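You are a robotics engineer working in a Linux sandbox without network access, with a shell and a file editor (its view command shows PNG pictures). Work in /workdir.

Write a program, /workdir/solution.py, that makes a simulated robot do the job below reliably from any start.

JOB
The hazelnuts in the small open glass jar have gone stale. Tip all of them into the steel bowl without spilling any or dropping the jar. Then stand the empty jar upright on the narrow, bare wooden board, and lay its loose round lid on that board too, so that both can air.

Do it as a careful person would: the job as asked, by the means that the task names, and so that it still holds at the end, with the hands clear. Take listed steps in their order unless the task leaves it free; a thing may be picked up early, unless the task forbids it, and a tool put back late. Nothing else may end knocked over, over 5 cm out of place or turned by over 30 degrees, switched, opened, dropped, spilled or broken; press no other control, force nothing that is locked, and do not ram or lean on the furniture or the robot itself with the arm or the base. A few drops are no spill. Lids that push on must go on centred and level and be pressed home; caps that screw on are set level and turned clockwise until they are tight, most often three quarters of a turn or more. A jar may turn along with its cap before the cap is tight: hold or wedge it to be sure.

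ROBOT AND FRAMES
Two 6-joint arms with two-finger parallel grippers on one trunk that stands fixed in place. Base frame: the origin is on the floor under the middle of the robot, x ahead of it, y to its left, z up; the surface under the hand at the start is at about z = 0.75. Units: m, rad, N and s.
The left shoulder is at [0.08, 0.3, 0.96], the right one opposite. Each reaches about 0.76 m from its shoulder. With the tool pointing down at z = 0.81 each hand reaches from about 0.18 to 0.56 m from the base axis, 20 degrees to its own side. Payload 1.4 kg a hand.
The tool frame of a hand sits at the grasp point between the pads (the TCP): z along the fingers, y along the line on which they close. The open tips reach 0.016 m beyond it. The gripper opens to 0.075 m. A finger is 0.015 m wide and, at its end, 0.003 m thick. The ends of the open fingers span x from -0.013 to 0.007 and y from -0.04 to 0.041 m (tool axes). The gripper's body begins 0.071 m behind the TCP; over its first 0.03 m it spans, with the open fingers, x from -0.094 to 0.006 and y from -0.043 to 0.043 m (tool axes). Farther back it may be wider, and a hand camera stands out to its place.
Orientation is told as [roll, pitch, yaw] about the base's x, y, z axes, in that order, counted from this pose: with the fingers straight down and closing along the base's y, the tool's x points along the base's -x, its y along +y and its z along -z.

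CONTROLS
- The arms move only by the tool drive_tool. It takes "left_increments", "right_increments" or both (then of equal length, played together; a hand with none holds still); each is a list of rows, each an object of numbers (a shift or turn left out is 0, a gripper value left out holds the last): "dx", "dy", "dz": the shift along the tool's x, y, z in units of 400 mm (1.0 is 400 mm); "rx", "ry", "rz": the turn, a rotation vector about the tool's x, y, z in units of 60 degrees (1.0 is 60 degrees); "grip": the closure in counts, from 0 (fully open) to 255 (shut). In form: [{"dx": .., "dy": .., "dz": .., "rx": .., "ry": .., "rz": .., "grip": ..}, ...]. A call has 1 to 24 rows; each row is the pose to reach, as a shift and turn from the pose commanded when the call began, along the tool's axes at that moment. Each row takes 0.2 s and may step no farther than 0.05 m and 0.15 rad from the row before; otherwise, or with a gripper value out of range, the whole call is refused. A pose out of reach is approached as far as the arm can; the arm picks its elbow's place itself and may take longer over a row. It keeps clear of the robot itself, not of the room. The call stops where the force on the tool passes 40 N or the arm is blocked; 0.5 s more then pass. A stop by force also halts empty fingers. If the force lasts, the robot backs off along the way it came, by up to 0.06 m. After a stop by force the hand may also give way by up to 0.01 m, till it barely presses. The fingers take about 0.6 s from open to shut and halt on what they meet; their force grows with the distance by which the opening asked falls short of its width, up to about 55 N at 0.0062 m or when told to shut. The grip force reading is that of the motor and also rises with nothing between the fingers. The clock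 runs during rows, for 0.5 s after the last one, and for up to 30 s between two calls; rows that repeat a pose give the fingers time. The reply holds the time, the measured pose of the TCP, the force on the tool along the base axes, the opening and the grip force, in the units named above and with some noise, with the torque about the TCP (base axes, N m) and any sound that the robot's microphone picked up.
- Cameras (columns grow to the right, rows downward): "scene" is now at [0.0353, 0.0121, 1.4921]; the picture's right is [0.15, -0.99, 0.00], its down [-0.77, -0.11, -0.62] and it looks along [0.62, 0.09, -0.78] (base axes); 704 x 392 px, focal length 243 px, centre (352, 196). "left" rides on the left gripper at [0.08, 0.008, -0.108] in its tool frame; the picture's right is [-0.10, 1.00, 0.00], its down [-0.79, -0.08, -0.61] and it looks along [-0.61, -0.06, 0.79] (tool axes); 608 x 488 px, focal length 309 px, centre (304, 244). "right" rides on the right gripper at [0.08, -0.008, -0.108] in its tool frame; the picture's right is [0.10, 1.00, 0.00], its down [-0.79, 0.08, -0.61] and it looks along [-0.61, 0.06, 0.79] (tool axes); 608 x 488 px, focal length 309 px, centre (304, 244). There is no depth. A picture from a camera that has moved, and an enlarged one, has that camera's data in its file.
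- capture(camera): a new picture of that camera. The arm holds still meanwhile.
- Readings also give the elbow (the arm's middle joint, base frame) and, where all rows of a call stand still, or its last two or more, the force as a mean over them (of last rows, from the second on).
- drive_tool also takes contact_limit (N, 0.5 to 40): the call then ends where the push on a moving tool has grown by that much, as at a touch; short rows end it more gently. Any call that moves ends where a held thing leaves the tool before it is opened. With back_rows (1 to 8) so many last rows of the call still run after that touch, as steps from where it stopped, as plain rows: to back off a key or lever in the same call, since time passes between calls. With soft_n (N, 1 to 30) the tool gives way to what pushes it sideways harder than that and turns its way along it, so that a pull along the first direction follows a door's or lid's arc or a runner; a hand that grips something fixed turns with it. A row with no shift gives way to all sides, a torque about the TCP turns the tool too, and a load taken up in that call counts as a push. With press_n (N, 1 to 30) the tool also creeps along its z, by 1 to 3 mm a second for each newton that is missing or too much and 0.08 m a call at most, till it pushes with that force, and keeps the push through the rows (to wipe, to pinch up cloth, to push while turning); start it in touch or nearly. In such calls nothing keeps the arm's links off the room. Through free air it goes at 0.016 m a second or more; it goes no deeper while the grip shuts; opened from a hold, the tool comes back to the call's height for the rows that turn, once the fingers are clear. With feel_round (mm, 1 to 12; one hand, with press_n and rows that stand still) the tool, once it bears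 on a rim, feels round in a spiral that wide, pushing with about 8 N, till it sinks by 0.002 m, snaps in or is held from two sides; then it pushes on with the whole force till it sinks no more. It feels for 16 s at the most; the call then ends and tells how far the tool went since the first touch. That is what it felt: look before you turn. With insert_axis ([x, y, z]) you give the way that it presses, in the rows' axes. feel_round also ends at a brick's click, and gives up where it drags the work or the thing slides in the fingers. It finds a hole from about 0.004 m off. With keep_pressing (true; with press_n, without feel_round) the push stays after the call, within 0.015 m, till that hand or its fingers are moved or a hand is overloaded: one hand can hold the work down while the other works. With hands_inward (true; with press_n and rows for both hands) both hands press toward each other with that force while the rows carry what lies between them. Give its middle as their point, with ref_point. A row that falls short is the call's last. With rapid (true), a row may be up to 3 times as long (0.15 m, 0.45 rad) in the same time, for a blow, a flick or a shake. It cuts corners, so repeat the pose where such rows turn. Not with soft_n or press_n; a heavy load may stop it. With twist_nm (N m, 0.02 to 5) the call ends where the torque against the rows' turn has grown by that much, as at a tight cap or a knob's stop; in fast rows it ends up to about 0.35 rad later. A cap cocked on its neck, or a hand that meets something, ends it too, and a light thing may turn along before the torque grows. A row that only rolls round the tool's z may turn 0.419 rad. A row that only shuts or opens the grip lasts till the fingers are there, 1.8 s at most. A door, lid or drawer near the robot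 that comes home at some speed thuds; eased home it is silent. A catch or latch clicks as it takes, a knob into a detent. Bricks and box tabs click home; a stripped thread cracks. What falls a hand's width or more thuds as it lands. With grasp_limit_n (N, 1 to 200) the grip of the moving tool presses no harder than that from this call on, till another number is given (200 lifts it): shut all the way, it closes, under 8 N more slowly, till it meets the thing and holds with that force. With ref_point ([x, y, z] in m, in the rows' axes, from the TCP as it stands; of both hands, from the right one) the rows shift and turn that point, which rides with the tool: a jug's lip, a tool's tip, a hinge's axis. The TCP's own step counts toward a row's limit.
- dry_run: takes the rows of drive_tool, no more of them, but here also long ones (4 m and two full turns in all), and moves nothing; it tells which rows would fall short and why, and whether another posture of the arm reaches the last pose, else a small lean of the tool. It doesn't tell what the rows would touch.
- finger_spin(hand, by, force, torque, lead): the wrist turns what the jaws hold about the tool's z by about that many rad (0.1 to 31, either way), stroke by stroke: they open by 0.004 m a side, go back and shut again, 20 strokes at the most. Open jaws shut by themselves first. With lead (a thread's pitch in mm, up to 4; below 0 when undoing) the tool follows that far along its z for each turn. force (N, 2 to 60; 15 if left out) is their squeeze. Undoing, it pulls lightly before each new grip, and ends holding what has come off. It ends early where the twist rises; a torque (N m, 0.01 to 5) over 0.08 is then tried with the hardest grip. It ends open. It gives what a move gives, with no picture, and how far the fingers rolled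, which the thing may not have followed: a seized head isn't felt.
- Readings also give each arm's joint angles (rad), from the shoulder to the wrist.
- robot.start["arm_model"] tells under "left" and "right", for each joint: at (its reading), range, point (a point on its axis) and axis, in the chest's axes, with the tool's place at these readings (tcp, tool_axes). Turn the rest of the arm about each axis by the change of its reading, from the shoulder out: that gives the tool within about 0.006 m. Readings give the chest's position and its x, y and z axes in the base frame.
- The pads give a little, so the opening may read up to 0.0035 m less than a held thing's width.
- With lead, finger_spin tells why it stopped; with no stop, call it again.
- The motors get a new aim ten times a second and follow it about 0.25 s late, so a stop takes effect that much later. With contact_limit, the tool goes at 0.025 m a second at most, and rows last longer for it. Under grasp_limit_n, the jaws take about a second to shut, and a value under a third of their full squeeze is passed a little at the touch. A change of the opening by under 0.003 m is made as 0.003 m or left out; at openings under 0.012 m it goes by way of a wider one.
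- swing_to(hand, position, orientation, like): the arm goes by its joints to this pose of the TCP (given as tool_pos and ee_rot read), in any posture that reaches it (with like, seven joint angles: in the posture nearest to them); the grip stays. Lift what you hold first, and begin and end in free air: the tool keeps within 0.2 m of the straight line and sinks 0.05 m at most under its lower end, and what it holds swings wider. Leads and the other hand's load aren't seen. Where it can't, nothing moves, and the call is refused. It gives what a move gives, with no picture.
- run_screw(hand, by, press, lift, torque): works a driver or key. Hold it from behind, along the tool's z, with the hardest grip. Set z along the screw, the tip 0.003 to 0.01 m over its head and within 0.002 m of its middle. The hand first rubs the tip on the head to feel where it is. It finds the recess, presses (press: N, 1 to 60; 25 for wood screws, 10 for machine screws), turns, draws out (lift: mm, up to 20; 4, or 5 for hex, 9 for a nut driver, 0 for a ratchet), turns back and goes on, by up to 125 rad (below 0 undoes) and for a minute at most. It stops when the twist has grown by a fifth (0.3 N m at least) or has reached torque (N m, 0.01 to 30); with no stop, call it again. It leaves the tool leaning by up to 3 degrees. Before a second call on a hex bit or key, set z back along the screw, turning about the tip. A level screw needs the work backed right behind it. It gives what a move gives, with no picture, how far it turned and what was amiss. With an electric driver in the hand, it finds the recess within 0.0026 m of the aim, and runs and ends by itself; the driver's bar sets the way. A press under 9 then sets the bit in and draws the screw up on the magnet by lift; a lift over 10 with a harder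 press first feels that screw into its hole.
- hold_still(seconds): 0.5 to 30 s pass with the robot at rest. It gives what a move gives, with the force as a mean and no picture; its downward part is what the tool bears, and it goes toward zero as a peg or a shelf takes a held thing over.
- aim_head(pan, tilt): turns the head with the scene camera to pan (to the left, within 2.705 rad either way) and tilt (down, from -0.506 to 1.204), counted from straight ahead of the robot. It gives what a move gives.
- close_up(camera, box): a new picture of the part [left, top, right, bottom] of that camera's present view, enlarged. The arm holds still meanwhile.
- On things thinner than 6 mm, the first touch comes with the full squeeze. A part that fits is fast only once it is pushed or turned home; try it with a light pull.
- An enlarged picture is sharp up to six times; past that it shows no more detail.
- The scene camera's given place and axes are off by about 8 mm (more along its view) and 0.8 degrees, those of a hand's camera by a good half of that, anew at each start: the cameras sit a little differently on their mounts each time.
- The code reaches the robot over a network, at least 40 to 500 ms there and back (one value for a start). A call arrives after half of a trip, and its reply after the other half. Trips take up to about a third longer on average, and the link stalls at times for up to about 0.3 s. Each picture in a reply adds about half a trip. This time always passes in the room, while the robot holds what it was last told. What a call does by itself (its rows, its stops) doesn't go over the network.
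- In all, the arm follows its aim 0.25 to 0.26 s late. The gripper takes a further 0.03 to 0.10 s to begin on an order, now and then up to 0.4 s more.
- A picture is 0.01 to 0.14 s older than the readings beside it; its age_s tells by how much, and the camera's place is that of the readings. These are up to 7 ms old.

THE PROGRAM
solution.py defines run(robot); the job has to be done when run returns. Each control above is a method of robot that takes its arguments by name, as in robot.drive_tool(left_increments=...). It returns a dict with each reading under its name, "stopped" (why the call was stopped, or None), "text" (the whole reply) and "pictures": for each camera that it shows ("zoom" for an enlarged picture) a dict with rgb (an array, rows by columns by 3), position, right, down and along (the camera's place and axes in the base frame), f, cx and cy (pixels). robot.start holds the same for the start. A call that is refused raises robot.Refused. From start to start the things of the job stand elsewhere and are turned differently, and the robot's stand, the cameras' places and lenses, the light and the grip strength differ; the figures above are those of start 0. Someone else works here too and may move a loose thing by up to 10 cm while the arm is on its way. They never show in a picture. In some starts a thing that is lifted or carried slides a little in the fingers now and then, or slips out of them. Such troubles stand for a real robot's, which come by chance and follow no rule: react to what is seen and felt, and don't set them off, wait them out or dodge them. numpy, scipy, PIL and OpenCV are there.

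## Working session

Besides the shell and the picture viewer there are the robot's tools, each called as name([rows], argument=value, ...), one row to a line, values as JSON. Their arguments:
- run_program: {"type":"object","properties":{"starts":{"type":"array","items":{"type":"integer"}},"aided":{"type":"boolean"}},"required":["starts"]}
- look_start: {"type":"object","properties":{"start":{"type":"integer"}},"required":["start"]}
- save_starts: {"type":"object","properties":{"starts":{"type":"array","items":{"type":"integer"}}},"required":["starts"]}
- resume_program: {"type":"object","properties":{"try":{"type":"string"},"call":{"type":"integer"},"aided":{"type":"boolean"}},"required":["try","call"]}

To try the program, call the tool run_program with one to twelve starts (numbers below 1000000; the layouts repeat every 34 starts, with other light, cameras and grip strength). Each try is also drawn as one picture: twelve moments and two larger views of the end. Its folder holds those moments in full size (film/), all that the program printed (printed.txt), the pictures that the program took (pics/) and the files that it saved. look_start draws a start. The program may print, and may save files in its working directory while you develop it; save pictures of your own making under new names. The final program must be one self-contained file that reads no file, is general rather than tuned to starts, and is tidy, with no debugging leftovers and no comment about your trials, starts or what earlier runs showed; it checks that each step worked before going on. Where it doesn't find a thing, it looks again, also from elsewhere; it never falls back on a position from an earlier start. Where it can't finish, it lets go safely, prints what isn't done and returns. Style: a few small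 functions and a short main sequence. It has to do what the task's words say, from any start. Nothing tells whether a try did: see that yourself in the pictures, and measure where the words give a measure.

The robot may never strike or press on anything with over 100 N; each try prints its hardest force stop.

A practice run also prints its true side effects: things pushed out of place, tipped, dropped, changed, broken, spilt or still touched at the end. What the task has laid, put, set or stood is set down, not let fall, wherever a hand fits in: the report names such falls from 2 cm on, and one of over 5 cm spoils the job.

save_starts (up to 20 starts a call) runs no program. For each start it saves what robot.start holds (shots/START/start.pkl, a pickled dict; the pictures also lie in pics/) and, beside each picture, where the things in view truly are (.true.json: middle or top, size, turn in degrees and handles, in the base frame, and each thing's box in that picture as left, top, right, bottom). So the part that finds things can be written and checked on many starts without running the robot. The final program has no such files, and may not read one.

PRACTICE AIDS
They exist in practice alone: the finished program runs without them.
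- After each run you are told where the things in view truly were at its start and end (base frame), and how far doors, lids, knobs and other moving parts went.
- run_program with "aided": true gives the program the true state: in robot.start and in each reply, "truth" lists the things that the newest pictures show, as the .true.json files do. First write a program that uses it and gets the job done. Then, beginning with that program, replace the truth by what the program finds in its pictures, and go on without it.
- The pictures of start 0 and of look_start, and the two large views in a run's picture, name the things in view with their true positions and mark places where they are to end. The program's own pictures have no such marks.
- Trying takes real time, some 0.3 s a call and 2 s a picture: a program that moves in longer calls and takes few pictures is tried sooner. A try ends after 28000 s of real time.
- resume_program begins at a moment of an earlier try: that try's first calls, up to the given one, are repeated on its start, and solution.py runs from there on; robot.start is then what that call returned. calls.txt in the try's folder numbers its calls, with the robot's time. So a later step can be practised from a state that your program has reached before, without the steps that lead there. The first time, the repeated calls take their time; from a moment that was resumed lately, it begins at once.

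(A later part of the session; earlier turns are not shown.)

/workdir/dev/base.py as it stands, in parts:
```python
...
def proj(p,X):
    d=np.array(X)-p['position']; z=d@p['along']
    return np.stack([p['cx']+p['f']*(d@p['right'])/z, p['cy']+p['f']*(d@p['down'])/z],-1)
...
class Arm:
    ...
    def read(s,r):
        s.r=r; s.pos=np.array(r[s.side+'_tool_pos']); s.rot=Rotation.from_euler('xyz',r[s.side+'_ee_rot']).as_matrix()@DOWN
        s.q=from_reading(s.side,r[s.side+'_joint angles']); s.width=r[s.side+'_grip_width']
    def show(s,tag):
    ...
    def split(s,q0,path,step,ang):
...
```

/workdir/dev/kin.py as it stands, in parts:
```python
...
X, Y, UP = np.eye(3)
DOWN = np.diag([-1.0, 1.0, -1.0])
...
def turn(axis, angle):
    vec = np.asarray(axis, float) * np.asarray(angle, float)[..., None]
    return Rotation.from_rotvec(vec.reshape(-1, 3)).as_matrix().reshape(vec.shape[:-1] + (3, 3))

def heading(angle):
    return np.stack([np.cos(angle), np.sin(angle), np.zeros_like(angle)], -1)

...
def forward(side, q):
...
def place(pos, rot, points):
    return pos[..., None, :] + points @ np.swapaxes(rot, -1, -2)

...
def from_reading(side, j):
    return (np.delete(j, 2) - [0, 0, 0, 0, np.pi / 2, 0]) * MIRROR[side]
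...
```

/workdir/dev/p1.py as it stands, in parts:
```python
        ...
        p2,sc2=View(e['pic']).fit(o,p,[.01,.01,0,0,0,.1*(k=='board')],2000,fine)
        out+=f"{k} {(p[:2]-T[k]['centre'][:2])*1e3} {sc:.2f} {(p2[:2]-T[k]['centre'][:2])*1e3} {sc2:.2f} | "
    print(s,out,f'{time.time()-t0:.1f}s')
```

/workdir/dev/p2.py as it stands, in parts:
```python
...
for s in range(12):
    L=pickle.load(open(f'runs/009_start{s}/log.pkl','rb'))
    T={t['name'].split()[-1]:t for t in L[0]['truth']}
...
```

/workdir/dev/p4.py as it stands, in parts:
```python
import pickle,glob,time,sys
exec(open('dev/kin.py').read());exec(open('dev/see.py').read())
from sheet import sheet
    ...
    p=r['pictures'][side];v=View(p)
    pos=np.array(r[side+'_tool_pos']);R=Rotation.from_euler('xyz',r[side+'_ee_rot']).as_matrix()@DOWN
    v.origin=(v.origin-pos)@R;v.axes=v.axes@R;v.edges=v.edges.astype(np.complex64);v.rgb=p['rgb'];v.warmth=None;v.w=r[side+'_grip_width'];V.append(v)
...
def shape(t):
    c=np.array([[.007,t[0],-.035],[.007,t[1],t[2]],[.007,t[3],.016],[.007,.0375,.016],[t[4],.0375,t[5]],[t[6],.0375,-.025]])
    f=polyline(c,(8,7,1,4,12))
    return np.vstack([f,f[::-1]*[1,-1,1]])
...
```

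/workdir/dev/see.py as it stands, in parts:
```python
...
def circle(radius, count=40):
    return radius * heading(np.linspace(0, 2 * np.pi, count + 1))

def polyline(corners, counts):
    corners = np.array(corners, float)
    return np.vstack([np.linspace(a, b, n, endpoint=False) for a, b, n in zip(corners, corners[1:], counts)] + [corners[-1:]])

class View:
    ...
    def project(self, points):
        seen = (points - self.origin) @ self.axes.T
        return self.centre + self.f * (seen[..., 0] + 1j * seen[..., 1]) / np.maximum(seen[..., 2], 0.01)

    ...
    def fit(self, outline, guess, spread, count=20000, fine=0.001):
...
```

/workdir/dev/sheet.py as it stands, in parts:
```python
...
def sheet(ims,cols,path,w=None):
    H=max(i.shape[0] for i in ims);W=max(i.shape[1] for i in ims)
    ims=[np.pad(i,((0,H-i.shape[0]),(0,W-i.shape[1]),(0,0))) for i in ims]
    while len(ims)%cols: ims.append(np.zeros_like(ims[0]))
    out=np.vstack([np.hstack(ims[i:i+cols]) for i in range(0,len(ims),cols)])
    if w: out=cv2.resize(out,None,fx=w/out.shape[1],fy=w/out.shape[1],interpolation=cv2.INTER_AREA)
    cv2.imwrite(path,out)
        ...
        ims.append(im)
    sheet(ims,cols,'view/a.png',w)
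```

```bash
cd /workdir && cat >> dev/see.py <<'E'
FINGER = polyline([(0.0054, 0.0553, -0.0356), (0.0054, 0.0452, -0.0103), (0.0054, 0.0405, 0.0154), (0.0054, 0.0375, 0.0154),
                   (-0.007, 0.0375, 0.0127), (-0.0343, 0.0375, -0.0256)], (8, 7, 1, 4, 12))
FINGERS = np.vstack([FINGER, FINGER[::-1] * [1, -1, 1]])
E
cat > dev/p5.py <<'E'
import pickle,glob,time,sys
exec(open('dev/kin.py').read());exec(open('dev/see.py').read())
from sheet import sheet
np.set_printoptions(precision=1,suppress=True,linewidth=170,formatter={'float':lambda x:f'{x:5.1f}'})
ims=[];OUT=[]
for s in range(12):
    L=pickle.load(open(f'runs/009_start{s}/log.pkl','rb'))
    T={t['name'].split()[-1]:t for t in L[0]['truth']}
    for e in L[6:]:
        if e['tag']=='board':continue
        side=e['cam'];r=e['read'];v=View(e['pic'])
        pos=np.array(r[side+'_tool_pos']);R=Rotation.from_euler('xyz',r[side+'_ee_rot']).as_matrix()@DOWN
        o,fs=v.fit(FINGERS@R.T,[*pos,0,0,0],[.016,.016,.016,0,0,0],6000,.0005)
        off=o[:3]-pos;v.origin=v.origin-off
        k='lid' if 'lid' in e['tag'] else 'jar'
        sh,z,fine=(circle(.0286),.765,.0006) if k=='lid' else (circle(.0262),.85,.0014)
        c=np.r_[T[k]['centre'][:2],z]
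        p,sc=v.fit(sh,[*c,0,0,0],[.04,.04,.03,.15,.15,0],100000,fine)
        OUT.append(dict(s=s,side=side,tag=e['tag'],q=from_reading(side,r[side+'_joint angles']),pos=pos,R=R,c=c,p=p,sc=sc))
        print(s,side[0],f"{e['tag']:6s}",'mount',off@R*1e3,f'{fs:.2f}','d',(p[:3]-c)*1e3,'tilt',np.degrees(p[3:5]),f'{sc:.2f}')
        im=cv2.cvtColor(e['pic']['rgb'],cv2.COLOR_RGB2BGR);W=v.project(p[:3]+sh@turn(p[3:],1.).T)
        for w in W: cv2.circle(im,(int(w.real),int(w.imag)),1,(0,255,0),-1)
        m=W.mean();im=cv2.getRectSubPix(im,(180,130),(m.real,m.imag));cv2.putText(im,f'{s}',(2,14),0,.5,(0,0,255),2);ims.append(im)
pickle.dump(OUT,open('dev/p5.pkl','wb'))
sheet(ims,10,'view/a.png',1800)
E
python dev/p5.py
```

```text
0 r lid0   mount [  2.4   2.0   1.4] 0.58 d [ -3.7  10.0   3.2] tilt [  3.6   0.9] 0.57
0 r lid1   mount [  2.7   1.7   0.9] 0.58 d [ -4.2   9.0   2.1] tilt [  3.6   0.7] 0.58
0 r down0  mount [  3.0   1.5   1.9] 0.49 d [  2.7  10.0   5.2] tilt [  3.6  -1.0] 0.48
0 r down1  mount [  2.7   2.8   2.4] 0.50 d [ -2.0   1.7   6.2] tilt [  3.8   0.0] 0.38
0 l up0    mount [  9.7   1.9  -8.5] 0.56 d [  6.8  11.1  10.7] tilt [ -5.2   8.4] 0.44
0 l up1    mount [  9.7   2.3  -9.3] 0.56 d [ 10.7  12.2   0.5] tilt [ -5.3   3.2] 0.41
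1 r lid0   mount [ -2.6  -3.1   0.9] 0.58 d [  2.8   1.8   1.6] tilt [ -0.7  -1.4] 0.57
1 r lid1   mount [ -2.1  -3.7   1.0] 0.58 d [ 12.4   3.6  -4.4] tilt [ -0.5  -4.6] 0.45
1 r down0  mount [ -1.7  -3.3   1.1] 0.48 d [ -0.0   1.8   4.9] tilt [  1.8  -0.9] 0.46
1 r down1  mount [ -1.8  -2.9   1.1] 0.48 d [ 10.1  11.1   0.9] tilt [  2.5  -3.0] 0.38
1 l up0    mount [ -1.5   0.8   1.6] 0.58 d [  0.4  -5.5  11.7] tilt [  3.9  -5.7] 0.41
1 l up1    mount [ -3.0   0.8   0.9] 0.58 d [ -1.4  -3.9  10.7] tilt [  8.6  -5.9] 0.39
2 r lid0   mount [ -1.7  -4.7   0.8] 0.61 d [ -5.6   4.2   0.2] tilt [  2.3   1.5] 0.57
2 r lid1   mount [ -1.0  -4.2   1.1] 0.62 d [ -4.3   2.4   0.5] tilt [  2.7   1.7] 0.59
2 r down0  mount [ -1.6  -4.8   2.2] 0.44 d [ -9.9  -2.2   4.7] tilt [  2.0   6.1] 0.47
2 r down1  mount [ -0.6  -4.3   1.7] 0.44 d [  3.9  14.4  24.5] tilt [ -1.9   5.0] 0.40
2 l up0    mount [  1.1   2.0  -2.6] 0.59 d [ -4.6   2.6   9.1] tilt [  2.7   5.9] 0.42
2 l up1    mount [  1.3   2.5  -2.7] 0.59 d [  1.6   3.2   4.7] tilt [  3.8   8.6] 0.36
3 r lid0   mount [ -3.0  -0.4   1.7] 0.57 d [  0.8  -0.9  -0.4] tilt [  0.1   1.3] 0.57
3 r lid1   mount [ -2.8  -0.0   1.2] 0.58 d [  0.8   0.1  -0.3] tilt [ -0.6   1.9] 0.58
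3 r down0  mount [ -3.0  -0.3   0.9] 0.50 d [  6.1   2.4  -4.6] tilt [ -1.5  -0.5] 0.47
3 r down1  mount [ -3.0  -0.3   1.5] 0.50 d [-19.0  -7.6   6.4] tilt [ -8.6   8.6] 0.39
3 l up0    mount [  4.2  -2.3  -1.3] 0.56 d [ -1.4  -2.1  11.9] tilt [  6.8  -0.9] 0.43
3 l up1    mount [  3.8  -2.4  -1.1] 0.56 d [ -2.4  -1.8   8.3] tilt [  8.6  -1.9] 0.37
4 r lid0   mount [  4.1   1.0  -0.4] 0.53 d [  3.7   2.4   7.2] tilt [  1.6  -3.0] 0.56
4 r down0  mount [  3.7   0.8   2.1] 0.54 d [ -6.2   2.6  14.1] tilt [  4.2  -0.6] 0.46
4 r down1  mount [  4.5  -0.0   1.7] 0.54 d [ -1.9   2.7  10.1] tilt [  3.7  -1.6] 0.42
4 r up0    mount [  3.4   0.5   0.4] 0.57 d [ -2.6   4.7   5.4] tilt [  0.5  -2.5] 0.42
4 r up1    mount [  3.3   0.6  -0.3] 0.56 d [ -5.4   1.9   2.8] tilt [  8.6  -2.0] 0.35
5 r lid0   mount [ -1.2  -0.6  -7.1] 0.51 d [ -1.3  -8.8  -0.8] tilt [ -5.5   1.7] 0.46
5 r lid1   mount [ -1.6  -0.8  -6.5] 0.54 d [ -1.3  -4.4  -2.3] tilt [ -5.7   0.6] 0.58
5 r down0  mount [ -1.3  -1.2  -6.6] 0.52 d [ -7.2 -11.3   3.8] tilt [ -4.6  -0.8] 0.47
5 r down1  mount [ -1.2  -0.8  -5.9] 0.52 d [-29.1  34.5  10.5] tilt [ -8.6   3.3] 0.45
5 l up0    mount [ -2.5  -2.6   1.8] 0.56 d [  0.3  -0.5  14.6] tilt [ -4.6   5.0] 0.43
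5 l up1    mount [ -3.0  -2.8   1.8] 0.56 d [ -0.6   0.3  14.9] tilt [ -8.6   6.3] 0.40
6 r lid0   mount [ -7.5  -0.1   6.7] 0.59 d [ -3.0  21.7   9.0] tilt [  4.2  -3.4] 0.56
6 r lid1   mount [ -7.8  -0.6   6.6] 0.60 d [ -5.0  18.9   7.5] tilt [  4.7  -2.8] 0.56
6 r down0  mount [ -8.0   0.0   6.8] 0.47 d [-16.4  26.1  26.1] tilt [  8.6   1.0] 0.44
6 r down1  mount [ -8.0   0.1   7.2] 0.46 d [-12.2  38.3  18.4] tilt [ -2.8   6.0] 0.39
6 l up0    mount [  0.9   1.4  -0.4] 0.56 d [-13.9 -17.4  14.5] tilt [ -8.6  -0.3] 0.42
6 l up1    mount [  0.7   1.4  -0.7] 0.55 d [-13.4 -16.6   6.6] tilt [ -1.3   0.2] 0.39
7 r lid0   mount [  3.9  -1.7  -3.5] 0.56 d [ -3.0  -5.0  -2.4] tilt [  1.8   2.3] 0.57
7 r lid1   mount [  4.0  -1.8  -4.2] 0.59 d [ -1.2  -5.3  -1.9] tilt [  0.2   2.8] 0.58
7 r down0  mount [  4.0  -2.2  -3.9] 0.43 d [  2.4  -0.3  -8.7] tilt [ -0.0   3.6] 0.38
7 r down1  mount [  4.2  -2.1  -3.6] 0.43 d [  1.7  -1.7  -7.8] tilt [  1.6   0.8] 0.39
7 l up0    mount [ -0.2   4.4  -1.0] 0.57 d [ -2.5  -4.5  14.6] tilt [  4.0  -1.1] 0.42
7 l up1    mount [ -1.1   3.9  -0.6] 0.57 d [ -3.8  -2.9  14.4] tilt [  8.3  -3.0] 0.38
8 r lid0   mount [  2.0  -0.2  -7.3] 0.58 d [ -0.5   6.6   3.8] tilt [  0.9   0.3] 0.56
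8 r lid1   mount [  2.6   0.1  -6.2] 0.60 d [ -0.7   6.2   3.2] tilt [  2.5  -1.2] 0.60
8 r down0  mount [  2.2   0.2  -6.3] 0.48 d [-11.0   3.9  10.6] tilt [  2.9  -0.2] 0.45
8 r down1  mount [  1.9   0.0  -5.9] 0.48 d [ -1.0  12.4   5.4] tilt [  3.3  -1.8] 0.35
9 r lid0   mount [  0.3   3.2  -3.0] 0.55 d [ -0.3  13.1   6.9] tilt [  2.4  -1.6] 0.56
9 r lid1   mount [  0.2   3.9  -3.0] 0.56 d [ -1.6  11.5   6.4] tilt [  2.9  -1.5] 0.56
9 r down0  mount [  0.5   4.3  -1.6] 0.40 d [  3.7   3.1  12.7] tilt [  2.4  -4.4] 0.43
9 r down1  mount [  0.2   3.4  -1.8] 0.41 d [ 39.1  33.3   9.0] tilt [ -6.2   4.4] 0.51
10 r lid0   mount [ -2.9  -0.4   2.4] 0.56 d [  0.7   5.4   5.5] tilt [  2.9  -2.3] 0.57
10 r lid1   mount [ -2.9  -0.6   1.7] 0.57 d [ 26.9  38.3  19.1] tilt [ -8.5   3.0] 0.30
10 r down0  mount [ -3.1  -0.5   3.4] 0.47 d [ -4.1   7.2  10.0] tilt [  5.7   0.3] 0.45
10 r down1  mount [ -2.4  -0.9   3.5] 0.48 d [ 40.0  34.8  -9.8] tilt [ -8.6   8.6] 0.40
10 r up0    mount [ -3.2  -0.1   1.8] 0.57 d [ -1.8   7.4  11.0] tilt [  1.1  -0.3] 0.42
10 r up1    mount [ -3.0  -0.3   1.6] 0.56 d [ -5.3   3.4  11.1] tilt [  8.5   1.0] 0.37
11 r lid0   mount [ -9.5   2.9  10.5] 0.54 d [ -0.1  20.2   6.0] tilt [  3.7  -2.8] 0.56
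11 r lid1   mount [ -9.5   2.8  10.8] 0.54 d [ -2.3  16.5   7.2] tilt [  3.3  -2.4] 0.58
11 r down0  mount [ -9.3   2.4  11.3] 0.49 d [ -0.7  12.7  17.2] tilt [  3.1  -4.1] 0.49
11 r down1  mount [ -9.3   2.5  11.5] 0.50 d [ 11.7  30.9   8.0] tilt [ -5.7   4.8] 0.41
11 l up0    mount [  7.7  -4.0 -11.8] 0.54 d [ -1.1  -5.4  10.7] tilt [  0.7   0.5] 0.42
11 l up1    mount [  7.4  -3.9 -11.9] 0.54 d [ -2.6  -4.6   7.3] tilt [  5.0   0.3] 0.38
```

View /workdir/view/a.png

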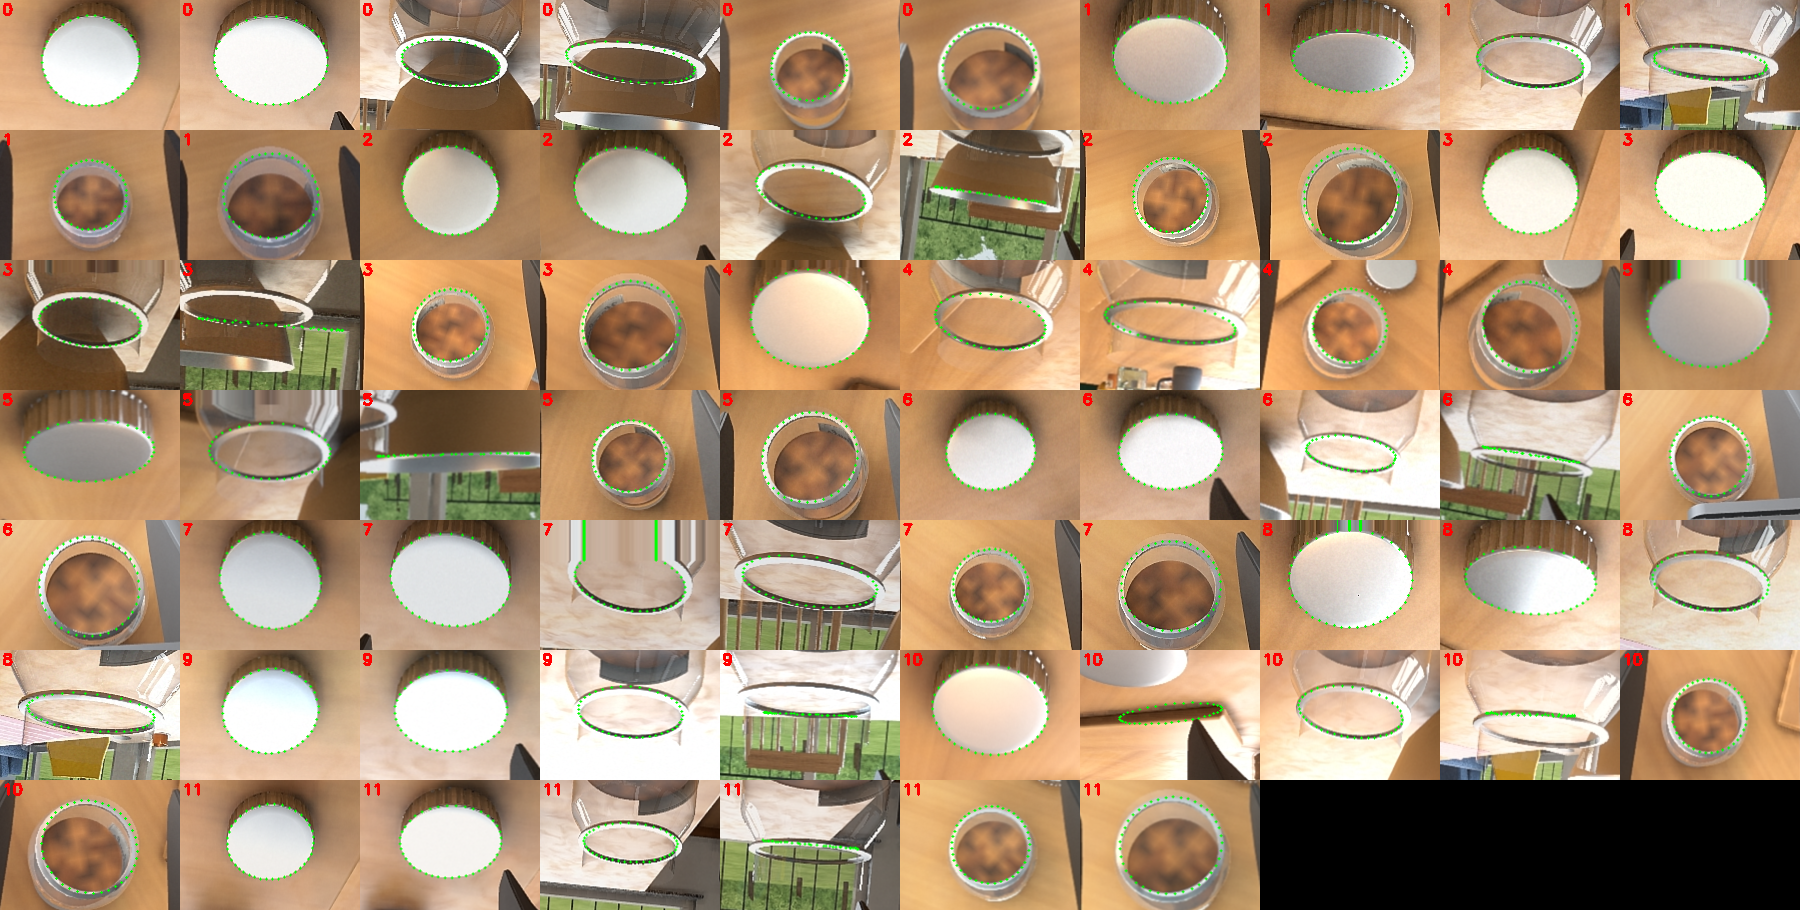

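```bash
cd /workdir && cat > dev/p6.py <<'E'
import pickle,glob,time,sys
exec(open('dev/kin.py').read());exec(open('dev/see.py').read())
from sheet import sheet
ims=[]
for s,tag,c in ((0,'down0',(320,80)),(0,'down1',(322,130)),(7,'down1',(298,88)),(0,'up1',(303,232)),(1,'up1',(303,232)),(7,'up1',(303,232))):
    e=[e for e in pickle.load(open(f'runs/009_start{s}/log.pkl','rb')) if e['tag']==tag][0]
    im=cv2.getRectSubPix(cv2.cvtColor(e['pic']['rgb'],cv2.COLOR_RGB2BGR),(190,140),c)
    ims.append(cv2.resize(im,None,fx=3,fy=3,interpolation=cv2.INTER_CUBIC))
sheet(ims,3,'view/a.png',1600)
E
python dev/p6.py
```

```text
(no output)
```

View /workdir/view/a.png

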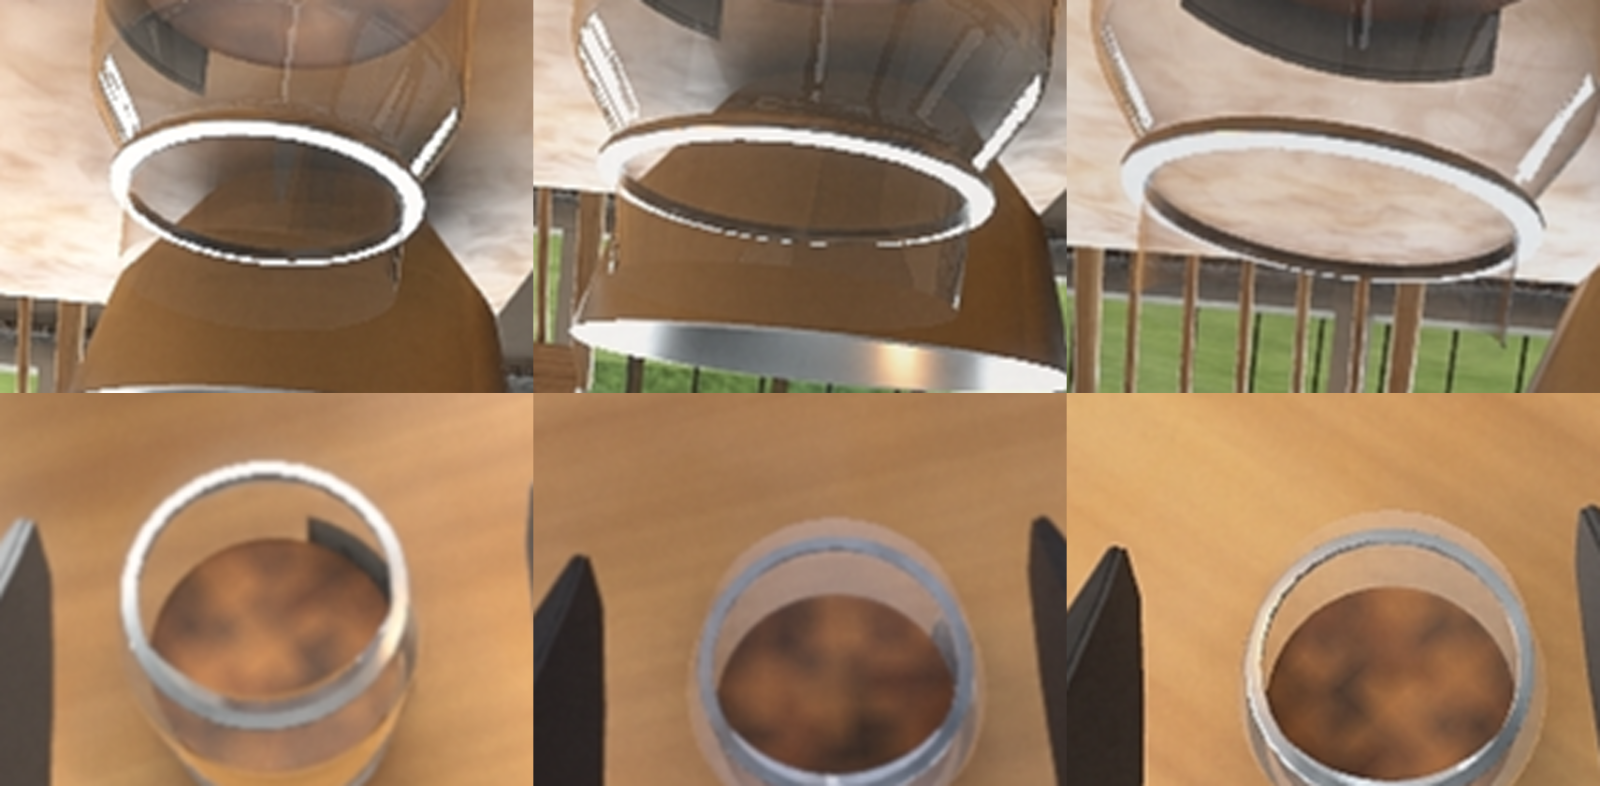

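```bash
cd /workdir && cat > dev/see.py <<'E'
import cv2
RNG = np.random.default_rng(0)
FAINT = 0.03

def circle(radius, z=0.0, count=36):
    return radius * heading(np.linspace(0, 2 * np.pi, count + 1)) + UP * z

def polyline(corners, counts):
    corners = np.array(corners, float)
    return np.vstack([np.linspace(a, b, n, endpoint=False) for a, b, n in zip(corners, corners[1:], counts)] + [corners[-1:]])

FINGER = polyline([(0.0054, 0.0553, -0.0356), (0.0054, 0.0452, -0.0103), (0.0054, 0.0405, 0.0154), (0.0054, 0.0375, 0.0154),
                   (-0.007, 0.0375, 0.0127), (-0.0343, 0.0375, -0.0256)], (8, 7, 1, 4, 12))
FINGERS = np.vstack([FINGER, FINGER[::-1] * [1, -1, 1]])

class View:
    def __init__(self, pic):
        self.origin, self.axes = np.array(pic['position']), np.array([pic['right'], pic['down'], pic['along']])
        self.f, self.centre = pic['f'], complex(pic['cx'], pic['cy'])
        self.rgb = rgb = cv2.GaussianBlur(pic['rgb'].astype(np.float32), (0, 0), 0.8) + 12
        self.warmth = (rgb[..., 0] - rgb[..., 2]) / rgb.max(2)
        self.grey = np.clip((0.38 - self.warmth) / 0.2, 0, 1)
        slopes = [np.gradient(c, axis=1) + 1j * np.gradient(c, axis=0) for c in (np.log(rgb.sum(2)), 1.5 * self.warmth)]
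        self.edges = sum(s ** 2 for s in slopes) / (sum(abs(s) ** 2 for s in slopes) + FAINT ** 2)

    def project(self, points):
        seen = (points - self.origin) @ self.axes.T
        return self.centre + self.f * (seen[..., 0] + 1j * seen[..., 1]) / np.maximum(seen[..., 2], 0.01)

    def sample(self, image, spots):
        rows, cols = np.floor(spots.imag).astype(int), np.floor(spots.real).astype(int)
        return np.pad(image, 1)[np.clip(rows + 1, 0, len(image) + 1), np.clip(cols + 1, 0, image.shape[1] + 1)]

    def blurred(self, sigma):
        pair = np.dstack([self.edges.real, self.edges.imag]).astype(np.float32)
        pair = cv2.GaussianBlur(pair, (0, 0), sigma) - cv2.GaussianBlur(pair, (0, 0), 3 * sigma + 3)
        return pair[..., 0] + 1j * pair[..., 1]

    def match(self, field, outline, poses, tone=0):
        spots = self.project(place(poses[:, :3], turn(poses[:, 3:], 1.0), outline))
        along = np.diff(spots)
        way = np.conj(along / abs(along)) ** 2
        edge = -(self.sample(field, spots[:, :-1] + along / 2) * way).real.mean(1) * (1 - abs(way.mean(1)) ** 4)
        grey = self.sample(self.grey, 0.6 * spots[:, ::4] + 0.4 * spots.mean(1, keepdims=True)).mean(1)
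        return edge * (1 - abs(tone) * (grey if tone < 0 else 1 - grey))

    def fit(self, outline, guess, spread, count=20000, fine=0.0005, tone=0):
        guess, spread = np.array(guess, float), np.array(spread, float)
        pixel = np.linalg.norm(guess[:3] - self.origin) / self.f
        size = np.linalg.norm(outline - outline.mean(0), axis=1).mean()
        poses = guess + spread * RNG.uniform(-1, 1, (count, 6))
        for blur in np.geomspace(0.004, 0.0002, 16):
            field = self.blurred(max(blur, fine) / pixel)
            score = np.concatenate([self.match(field, outline, part, tone) for part in np.array_split(poses, len(poses) // 1000)])
            best = poses[np.argsort(-score)[:int(20 + blur * 60000)]]
            a, b, c = best[RNG.integers(len(best), size=(3, 2000))]
            jitter = blur / np.repeat([1, size], 3) * RNG.normal(size=(2000, 6)) * RNG.random((2000, 1))
            poses = np.vstack([best, np.clip(a + (b - c) * RNG.random((2000, 1)) ** 2 + jitter, guess - spread, guess + spread)])
        return best[0], score.max()
E
cat > dev/p7.py <<'E'
import pickle,glob,time,sys
exec(open('dev/kin.py').read());exec(open('dev/see.py').read())
from scipy.optimize import minimize
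np.set_printoptions(precision=4,suppress=True,linewidth=170)
ring=lambda t:np.vstack([circle(.029),circle(t[0],t[1])])
D=[]
for s in range(12):
    L=pickle.load(open(f'runs/009_start{s}/log.pkl','rb'))
    T={t['name'].split()[-1]:t for t in L[0]['truth']}
    for e in L[6:]:
        if e['tag'] in('down0','up1'): D.append((View(e['pic']),np.r_[T['jar']['centre'][:2],.85],e['tag']))
t=np.array([.0255,.001])
for it in range(2):
    P=[v.fit(ring(t),[*c,0,0,0],[.04,.04,.03,.15,.15,0],30000) for v,c,_ in D];print(np.array([p[1] for p in P]).round(2))
    for ri in (.025,.0255,.026,.0265):
        print(ri,np.array([np.mean([v.fit(ring([ri,dz]),p[0],[.003,.003,.003,.03,.03,0],2000)[1] for (v,_,_),p in list(zip(D,P))[::2]]) for dz in(-.0005,.0005,.0015)]))
    break
R=[]
for s in range(12):
    L=pickle.load(open(f'runs/009_start{s}/log.pkl','rb'));T={t['name'].split()[-1]:t for t in L[0]['truth']}
    row=[]
    for k,o,z,i in(('jar',ring(t),.85,2),('lid',circle(.029),.765,3)):
        v=View(L[i]['pic']);c=np.r_[T[k]['centre'][:2],z];p,sc=v.fit(o,[*c,0,0,0],[.07,.05,.07,0,0,0]);row+=[np.linalg.norm(c-v.origin)/np.linalg.norm(p[:3]-v.origin),sc]
    R.append(row)
print(np.mean(R,0),np.std(R,0),np.std(np.array(R)[:,0]-np.array(R)[:,2]))
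E
time python dev/p7.py
```

```text
[0.44 0.33 0.41 0.3  0.41 0.31 0.43 0.32 0.41 0.28 0.39 0.33 0.36 0.34 0.31 0.34 0.39 0.38 0.39 0.3  0.41 0.32]
0.025 [0.3673 0.3836 0.3791]
0.0255 [0.348  0.3885 0.3938]
0.026 [0.332  0.384  0.3957]
0.0265 [0.3282 0.3648 0.3866]
[0.9922 0.3786 0.9861 0.5333] [0.0112 0.0189 0.0125 0.021 ] 0.0037353687033665995
real	1m5.968s
user	1m5.634s
sys	0m0.364s
```

```bash
cd /workdir && sed -i 's/else (circle(.0262),.85,.0014)/else (np.vstack([circle(.0288),circle(.0255,.0012)]),.85,.0005)/; s/100000,fine)/60000,fine,.5*(k=="lid"))/; s/^        print(s,side/        if 0:print(s,side/' dev/p5.py && python dev/p5.py && cat > dev/p8.py <<'E'
import pickle
exec(open('dev/kin.py').read())
from scipy.optimize import least_squares
np.set_printoptions(precision=1,suppress=True,linewidth=200,formatter={'float':lambda x:f'{x:5.1f}'})
O=pickle.load(open('dev/p5.pkl','rb'))
for s in range(12):
    E=[o for o in O if o['s']==s and o['side']=='right']
    Q=np.array([o['q'] for o in E]);seen=np.array([(o['p'][:3]-o['pos'])@o['R'] for o in E]);up=np.array([turn(o['p'][3:],1.)@UP@o['R'] for o in E]);C=np.array([o['c'] for o in E])
    w=np.array([[0.2 if 'up' in o['tag'] else 1] for o in E])
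    def parts(x):
        pos,rot,_=forward('right',Q+x);return pos+(rot@seen[...,None])[...,0]-C,(rot@up[...,None])[:,:2,0]
    def f(x):
        a,b=parts(x);return np.r_[x/.03,a.ravel()/.002,(b*w).ravel()/.012]
    x=least_squares(f,np.zeros(6),loss='soft_l1').x;a,b=parts(x)
    print(s,'off',np.degrees(x),' '.join(f"{o['tag']}({o['sc']:.2f}):{np.round(u*1e3).astype(int)}{np.round(np.degrees(v)).astype(int)}".replace('  ',' ') for o,u,v in zip(E,a,b)))
E
python dev/p8.py
```

```text
0 off [  0.6   1.5  -1.5   1.9   2.6  -0.5] lid0(0.57):[0 0 1][0 0] lid1(0.58):[-1 2 1][0 1] down0(0.44):[ 0 -1 -1][-1 -1] down1(0.35):[-1 -1 -1][-1 -1]
1 off [ -0.8   0.2  -0.8   2.0  -1.3  -0.5] lid0(0.57):[-1 0 0][0 1] lid1(0.61):[-2 -1 -1][0 0] down0(0.41):[0 0 1][-1 0] down1(0.31):[4 5 0][ 0 -3]
2 off [  0.6   0.9  -1.1   0.7   1.2  -4.6] lid0(0.58):[ 1 -1 0][0 0] lid1(0.59):[ 1 0 -1][0 0] down0(0.41):[-2 -1 1][ 0 -1] down1(0.32):[ 0 0 -1][0 1]
3 off [  0.3  -0.6   0.8  -1.0   0.4   0.9] lid0(0.57):[ 0 -1 1][1 1] lid1(0.59):[ 1 1 -1][1 0] down0(0.43):[ 0 0 -1][-1 0] down1(0.36):[0 0 1][-1 -1]
4 off [ -0.1   2.5  -2.2   2.3   1.1  -0.6] lid0(0.50):[ 0 -4 -2][0 0] down0(0.41):[-2 -1 3][ 0 -1] down1(0.39):[0 0 1][ 0 -1] up0(0.28):[-1 1 1][5 1] up1(0.28):[-3 1 -7][-1 0]
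5 off [ -1.9  -0.6   0.4  -0.1  -3.3   4.1] lid0(0.45):[-2 1 0][1 1] lid1(0.57):[-1 1 -1][0 0] down0(0.39):[1 0 0][0 0] down1(0.37):[2 0 1][0 0]
6 off [ -1.5   2.7  -2.6   3.9   0.3  -7.1] lid0(0.56):[ 0 -1 2][0 0] lid1(0.57):[ 0 -1 -2][-1 -1] down0(0.37):[1 5 7][ 0 -1] down1(0.31):[ -3 -3 -33][1 2]
7 off [  0.8  -1.1   1.4  -2.2   1.1  -0.4] lid0(0.57):[ 2 -1 -1][ 1 -1] lid1(0.58):[ 1 -3 0][1 0] down0(0.31):[-2 1 1][1 0] down1(0.32):[3 2 0][0 1]
8 off [ -0.5   0.8  -1.1   1.3  -0.5  -2.9] lid0(0.57):[-1 -1 1][0 1] lid1(0.59):[0 0 0][-1 0] down0(0.39):[-2 -1 2][ 0 -1] down1(0.25):[ 8 9 -4][0 0]
9 off [ -0.3   0.9  -0.6   2.2   1.9   1.5] lid0(0.57):[-2 -1 1][-1 -1] lid1(0.56):[-3 0 1][0 0] down0(0.38):[ 0 -8 0][0 1] down1(0.26):[ 36 17 -11][-6 -3]
10 off [ -0.3   1.4  -1.6   1.8   0.7  -2.1] lid0(0.56):[ 0 -3 3][0 0] lid1(0.61):[ 0 -3 0][-1 0] down0(0.40):[-2 -1 2][0 0] down1(0.30):[ 1 4 -1][-1 -3] up0(0.30):[-2 0 -1][ 1 -2] up1(0.29):[-4 -1 0][ 4 -5]
11 off [ -1.3   1.3  -0.6   3.0   0.7   0.4] lid0(0.56):[-3 0 0][-1 0] lid1(0.58):[-4 -1 -1][0 0] down0(0.41):[ 0 -6 3][0 0] down1(0.30):[34 23 -7][-4 -3]
```

View /workdir/view/a.png

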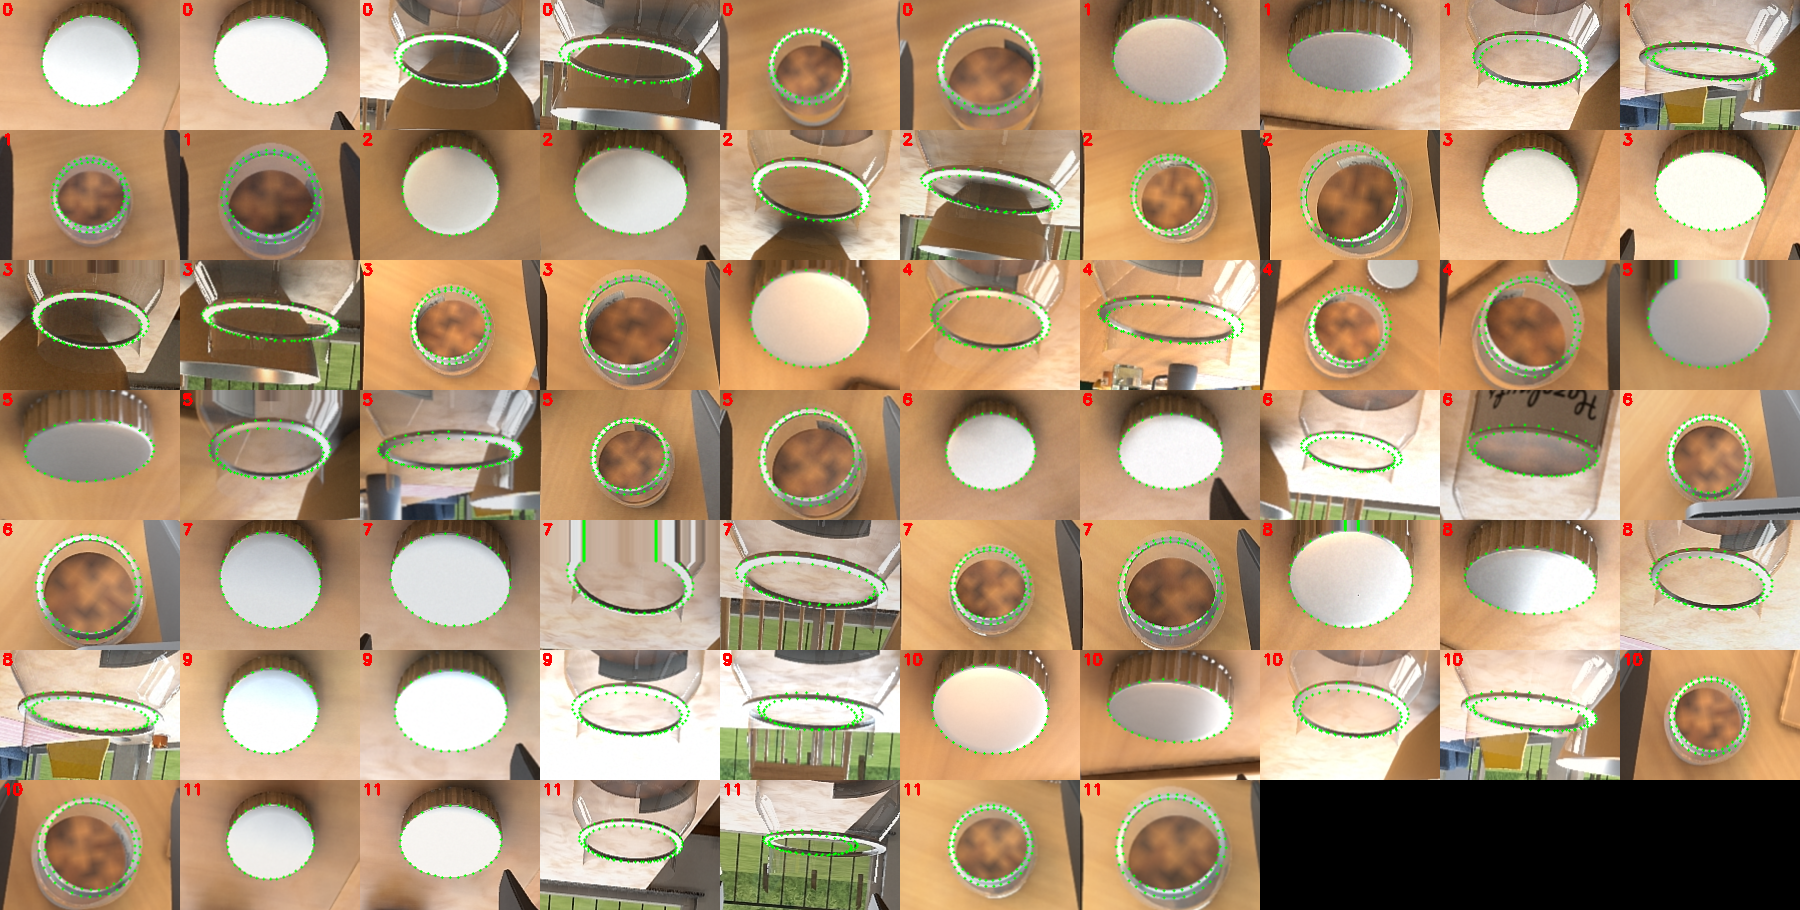

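```bash
cd /workdir && python - <<'E'
import pickle,sys,cv2
sys.path.insert(0,'dev')
from sheet import sheet
L=pickle.load(open('runs/008_start11/log.pkl','rb'))
print([(i,e['tag'],e['cam'],[t['tilt'] for t in e['truth'] if 'jar' in t['name']]) for i,e in enumerate(L)])
E
```

```text
[(0, 'hover', 'left', [0]), (1, 'down', 'left', [0]), (2, 'shut', 'left', [0]), (3, 'lift', 'left', [1]), (4, '60', 'left', [59]), (5, '60', 'scene', [59]), (6, '90', 'left', [88]), (7, '100', 'left', [99]), (8, '110', 'left', [109]), (9, '110', 'scene', [109]), (10, '120', 'left', [119]), (11, '130', 'left', [130]), (12, '140', 'left', [140]), (13, '140', 'scene', [140]), (14, '150', 'left', [151]), (15, '160', 'left', [161]), (16, '170', 'left', [172]), (17, '170', 'scene', [172]), (18, 'back', 'left', [60]), (19, 'back', 'scene', [60])]
```

```bash
cd /workdir && python dev/sheet.py 008_start11 4 1800 3,4,8,10,11,12,14,18
```

```text
(no output)
```

View /workdir/view/a.png

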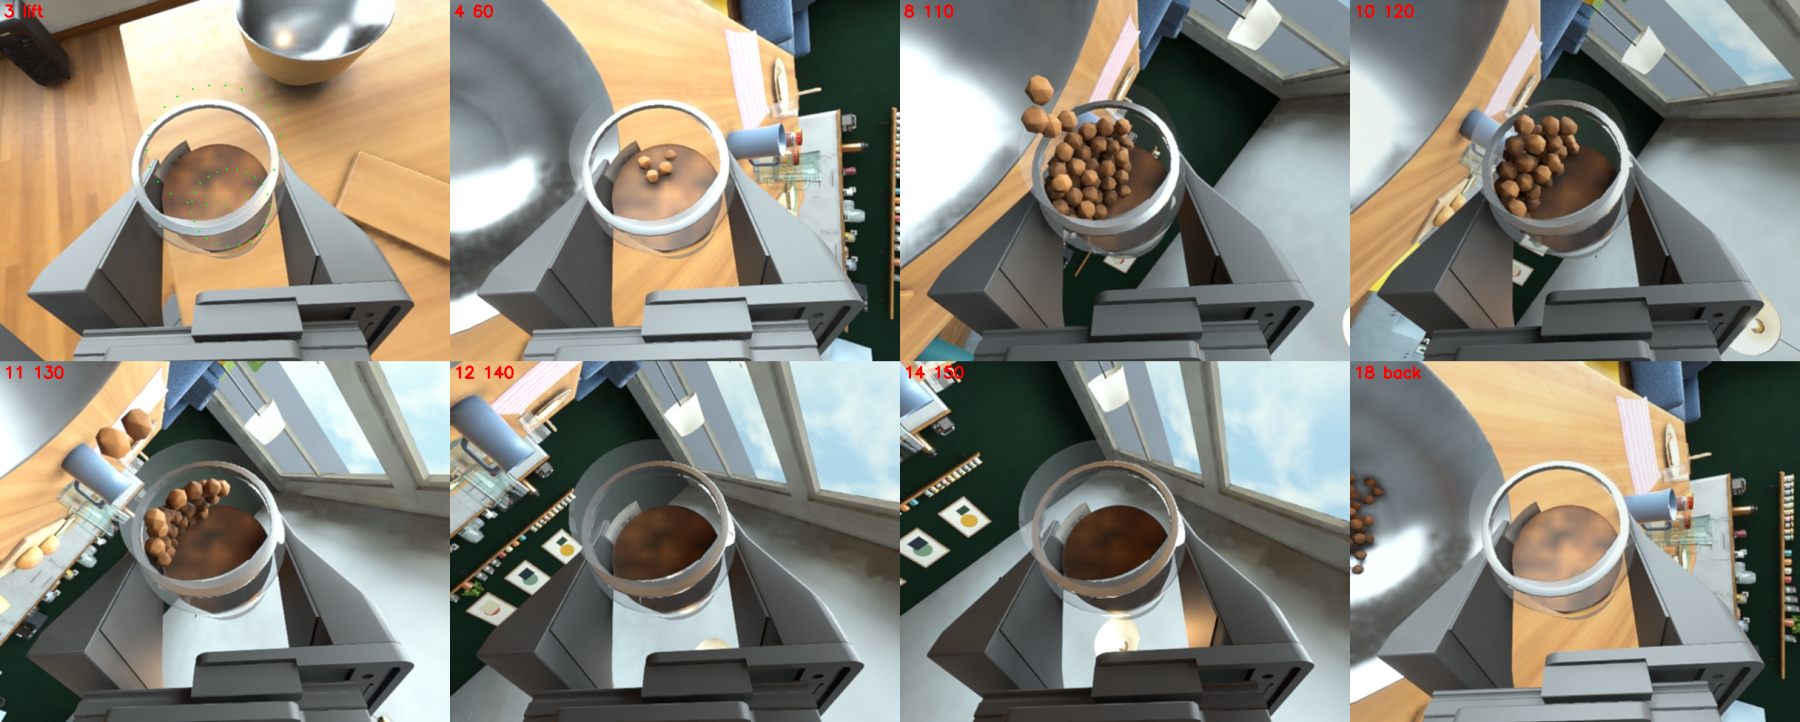

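```bash
cd /workdir && python - <<'E'
import pickle,numpy as np,cv2
np.set_printoptions(precision=3,suppress=True)
for s in (1,3,8,10):
    p=pickle.load(open(f'runs/009_start{s}/log.pkl','rb'))[1]['pic']
    g=p['rgb'].astype(float);dark=((g[...,0]-g[...,2])<8)&(g.max(2)<130);dark[:340]=0
    n,lab=cv2.connectedComponents(cv2.morphologyEx(dark.astype(np.uint8),cv2.MORPH_OPEN,np.ones((3,3))));m=lab==lab[388,352]
    ys,xs=np.nonzero(m);out=[]
    for i in (np.argmin(xs+2*ys),np.argmin(-xs+2*ys)):
        d=(xs[i]-p['cx'])/p['f']*np.array(p['right'])+(ys[i]-p['cy'])/p['f']*np.array(p['down'])+p['along']
        out+=[p['position']+d*(z-p['position'][2])/d[2] for z in(.86,.89,.92)]
    print(s,np.array(out).round(3).tolist())
E
cat runs/009_start6/calls.txt | head -8; grep -v "^go\|^swing" runs/00[3-9]*/printed.txt | cut -d: -f2- | cut -c1-160 | sort | uniq -c | sort -rn | head -12
```

```text
1 [[0.167, 0.436, 0.86], [0.16, 0.415, 0.89], [0.154, 0.394, 0.92], [0.167, -0.433, 0.86], [0.16, -0.412, 0.89], [0.154, -0.391, 0.92]]
3 [[0.162, 0.425, 0.86], [0.155, 0.405, 0.89], [0.149, 0.384, 0.92], [0.169, -0.409, 0.86], [0.162, -0.389, 0.89], [0.155, -0.37, 0.92]]
8 [[0.165, 0.414, 0.86], [0.159, 0.394, 0.89], [0.152, 0.374, 0.92], [0.155, -0.439, 0.86], [0.149, -0.418, 0.89], [0.143, -0.397, 0.92]]
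10 [[0.157, 0.422, 0.86], [0.151, 0.401, 0.89], [0.144, 0.381, 0.92], [0.152, -0.437, 0.86], [0.147, -0.416, 0.89], [0.141, -0.395, 0.92]]
1 1.2 s drive_tool
2 4.2 s drive_tool
3 5.4 s drive_tool
4 8.4 s drive_tool
5 9.6 s aim_head
6 9.7 s capture
7 9.9 s close_up
8 10.0 s close_up
      5 [{'name': 'hazelnuts jar', 'centre': [0.454, 0.004, 0.807], 'size': [0.068, 0.068, 0.114], 'yaw': 56.0, 'tilt': 0, 'foot_top_z': [0.75, 0.864]}, {'name': 'mixin
      4 {'zoom': {'position': array([0.0353, 0.0121, 1.4921]), 'right': array([ 0.147 , -0.9891,  0.    ]), 'down': array([-0.7732, -0.1149, -0.6237]), 'along': array([
      3 right_grip_width: 0.075
      3 right_elbow: [0.192, -0.3, 1.1991]
      3 left_gripper_force: 0.0
      3 left_grip_width: 0.075
      3 chest position: [0.0, 0.0001, 0.96]
      3 chest axes: [[1.0, 0.0, 0.0], [0.0, 1.0, 0.0], [0.0, 0.0, 1.0]]
      2 right_joint angles: [0.003, 0.438, 0.0, 1.197, 1.506, 1.576, -0.005]
      2 right_gripper_force: 0.0
      2 right_ee_rot: [-0.005, 0.0, 0.009]
      2 head pan, tilt: [0.148, 0.897] dict_keys(['stopped', 'text', 'clock', 'left_tool_pos', 'left_ee_rot', 'left_force', 'left_torque', 'left_grip_width', 'left_grip
```

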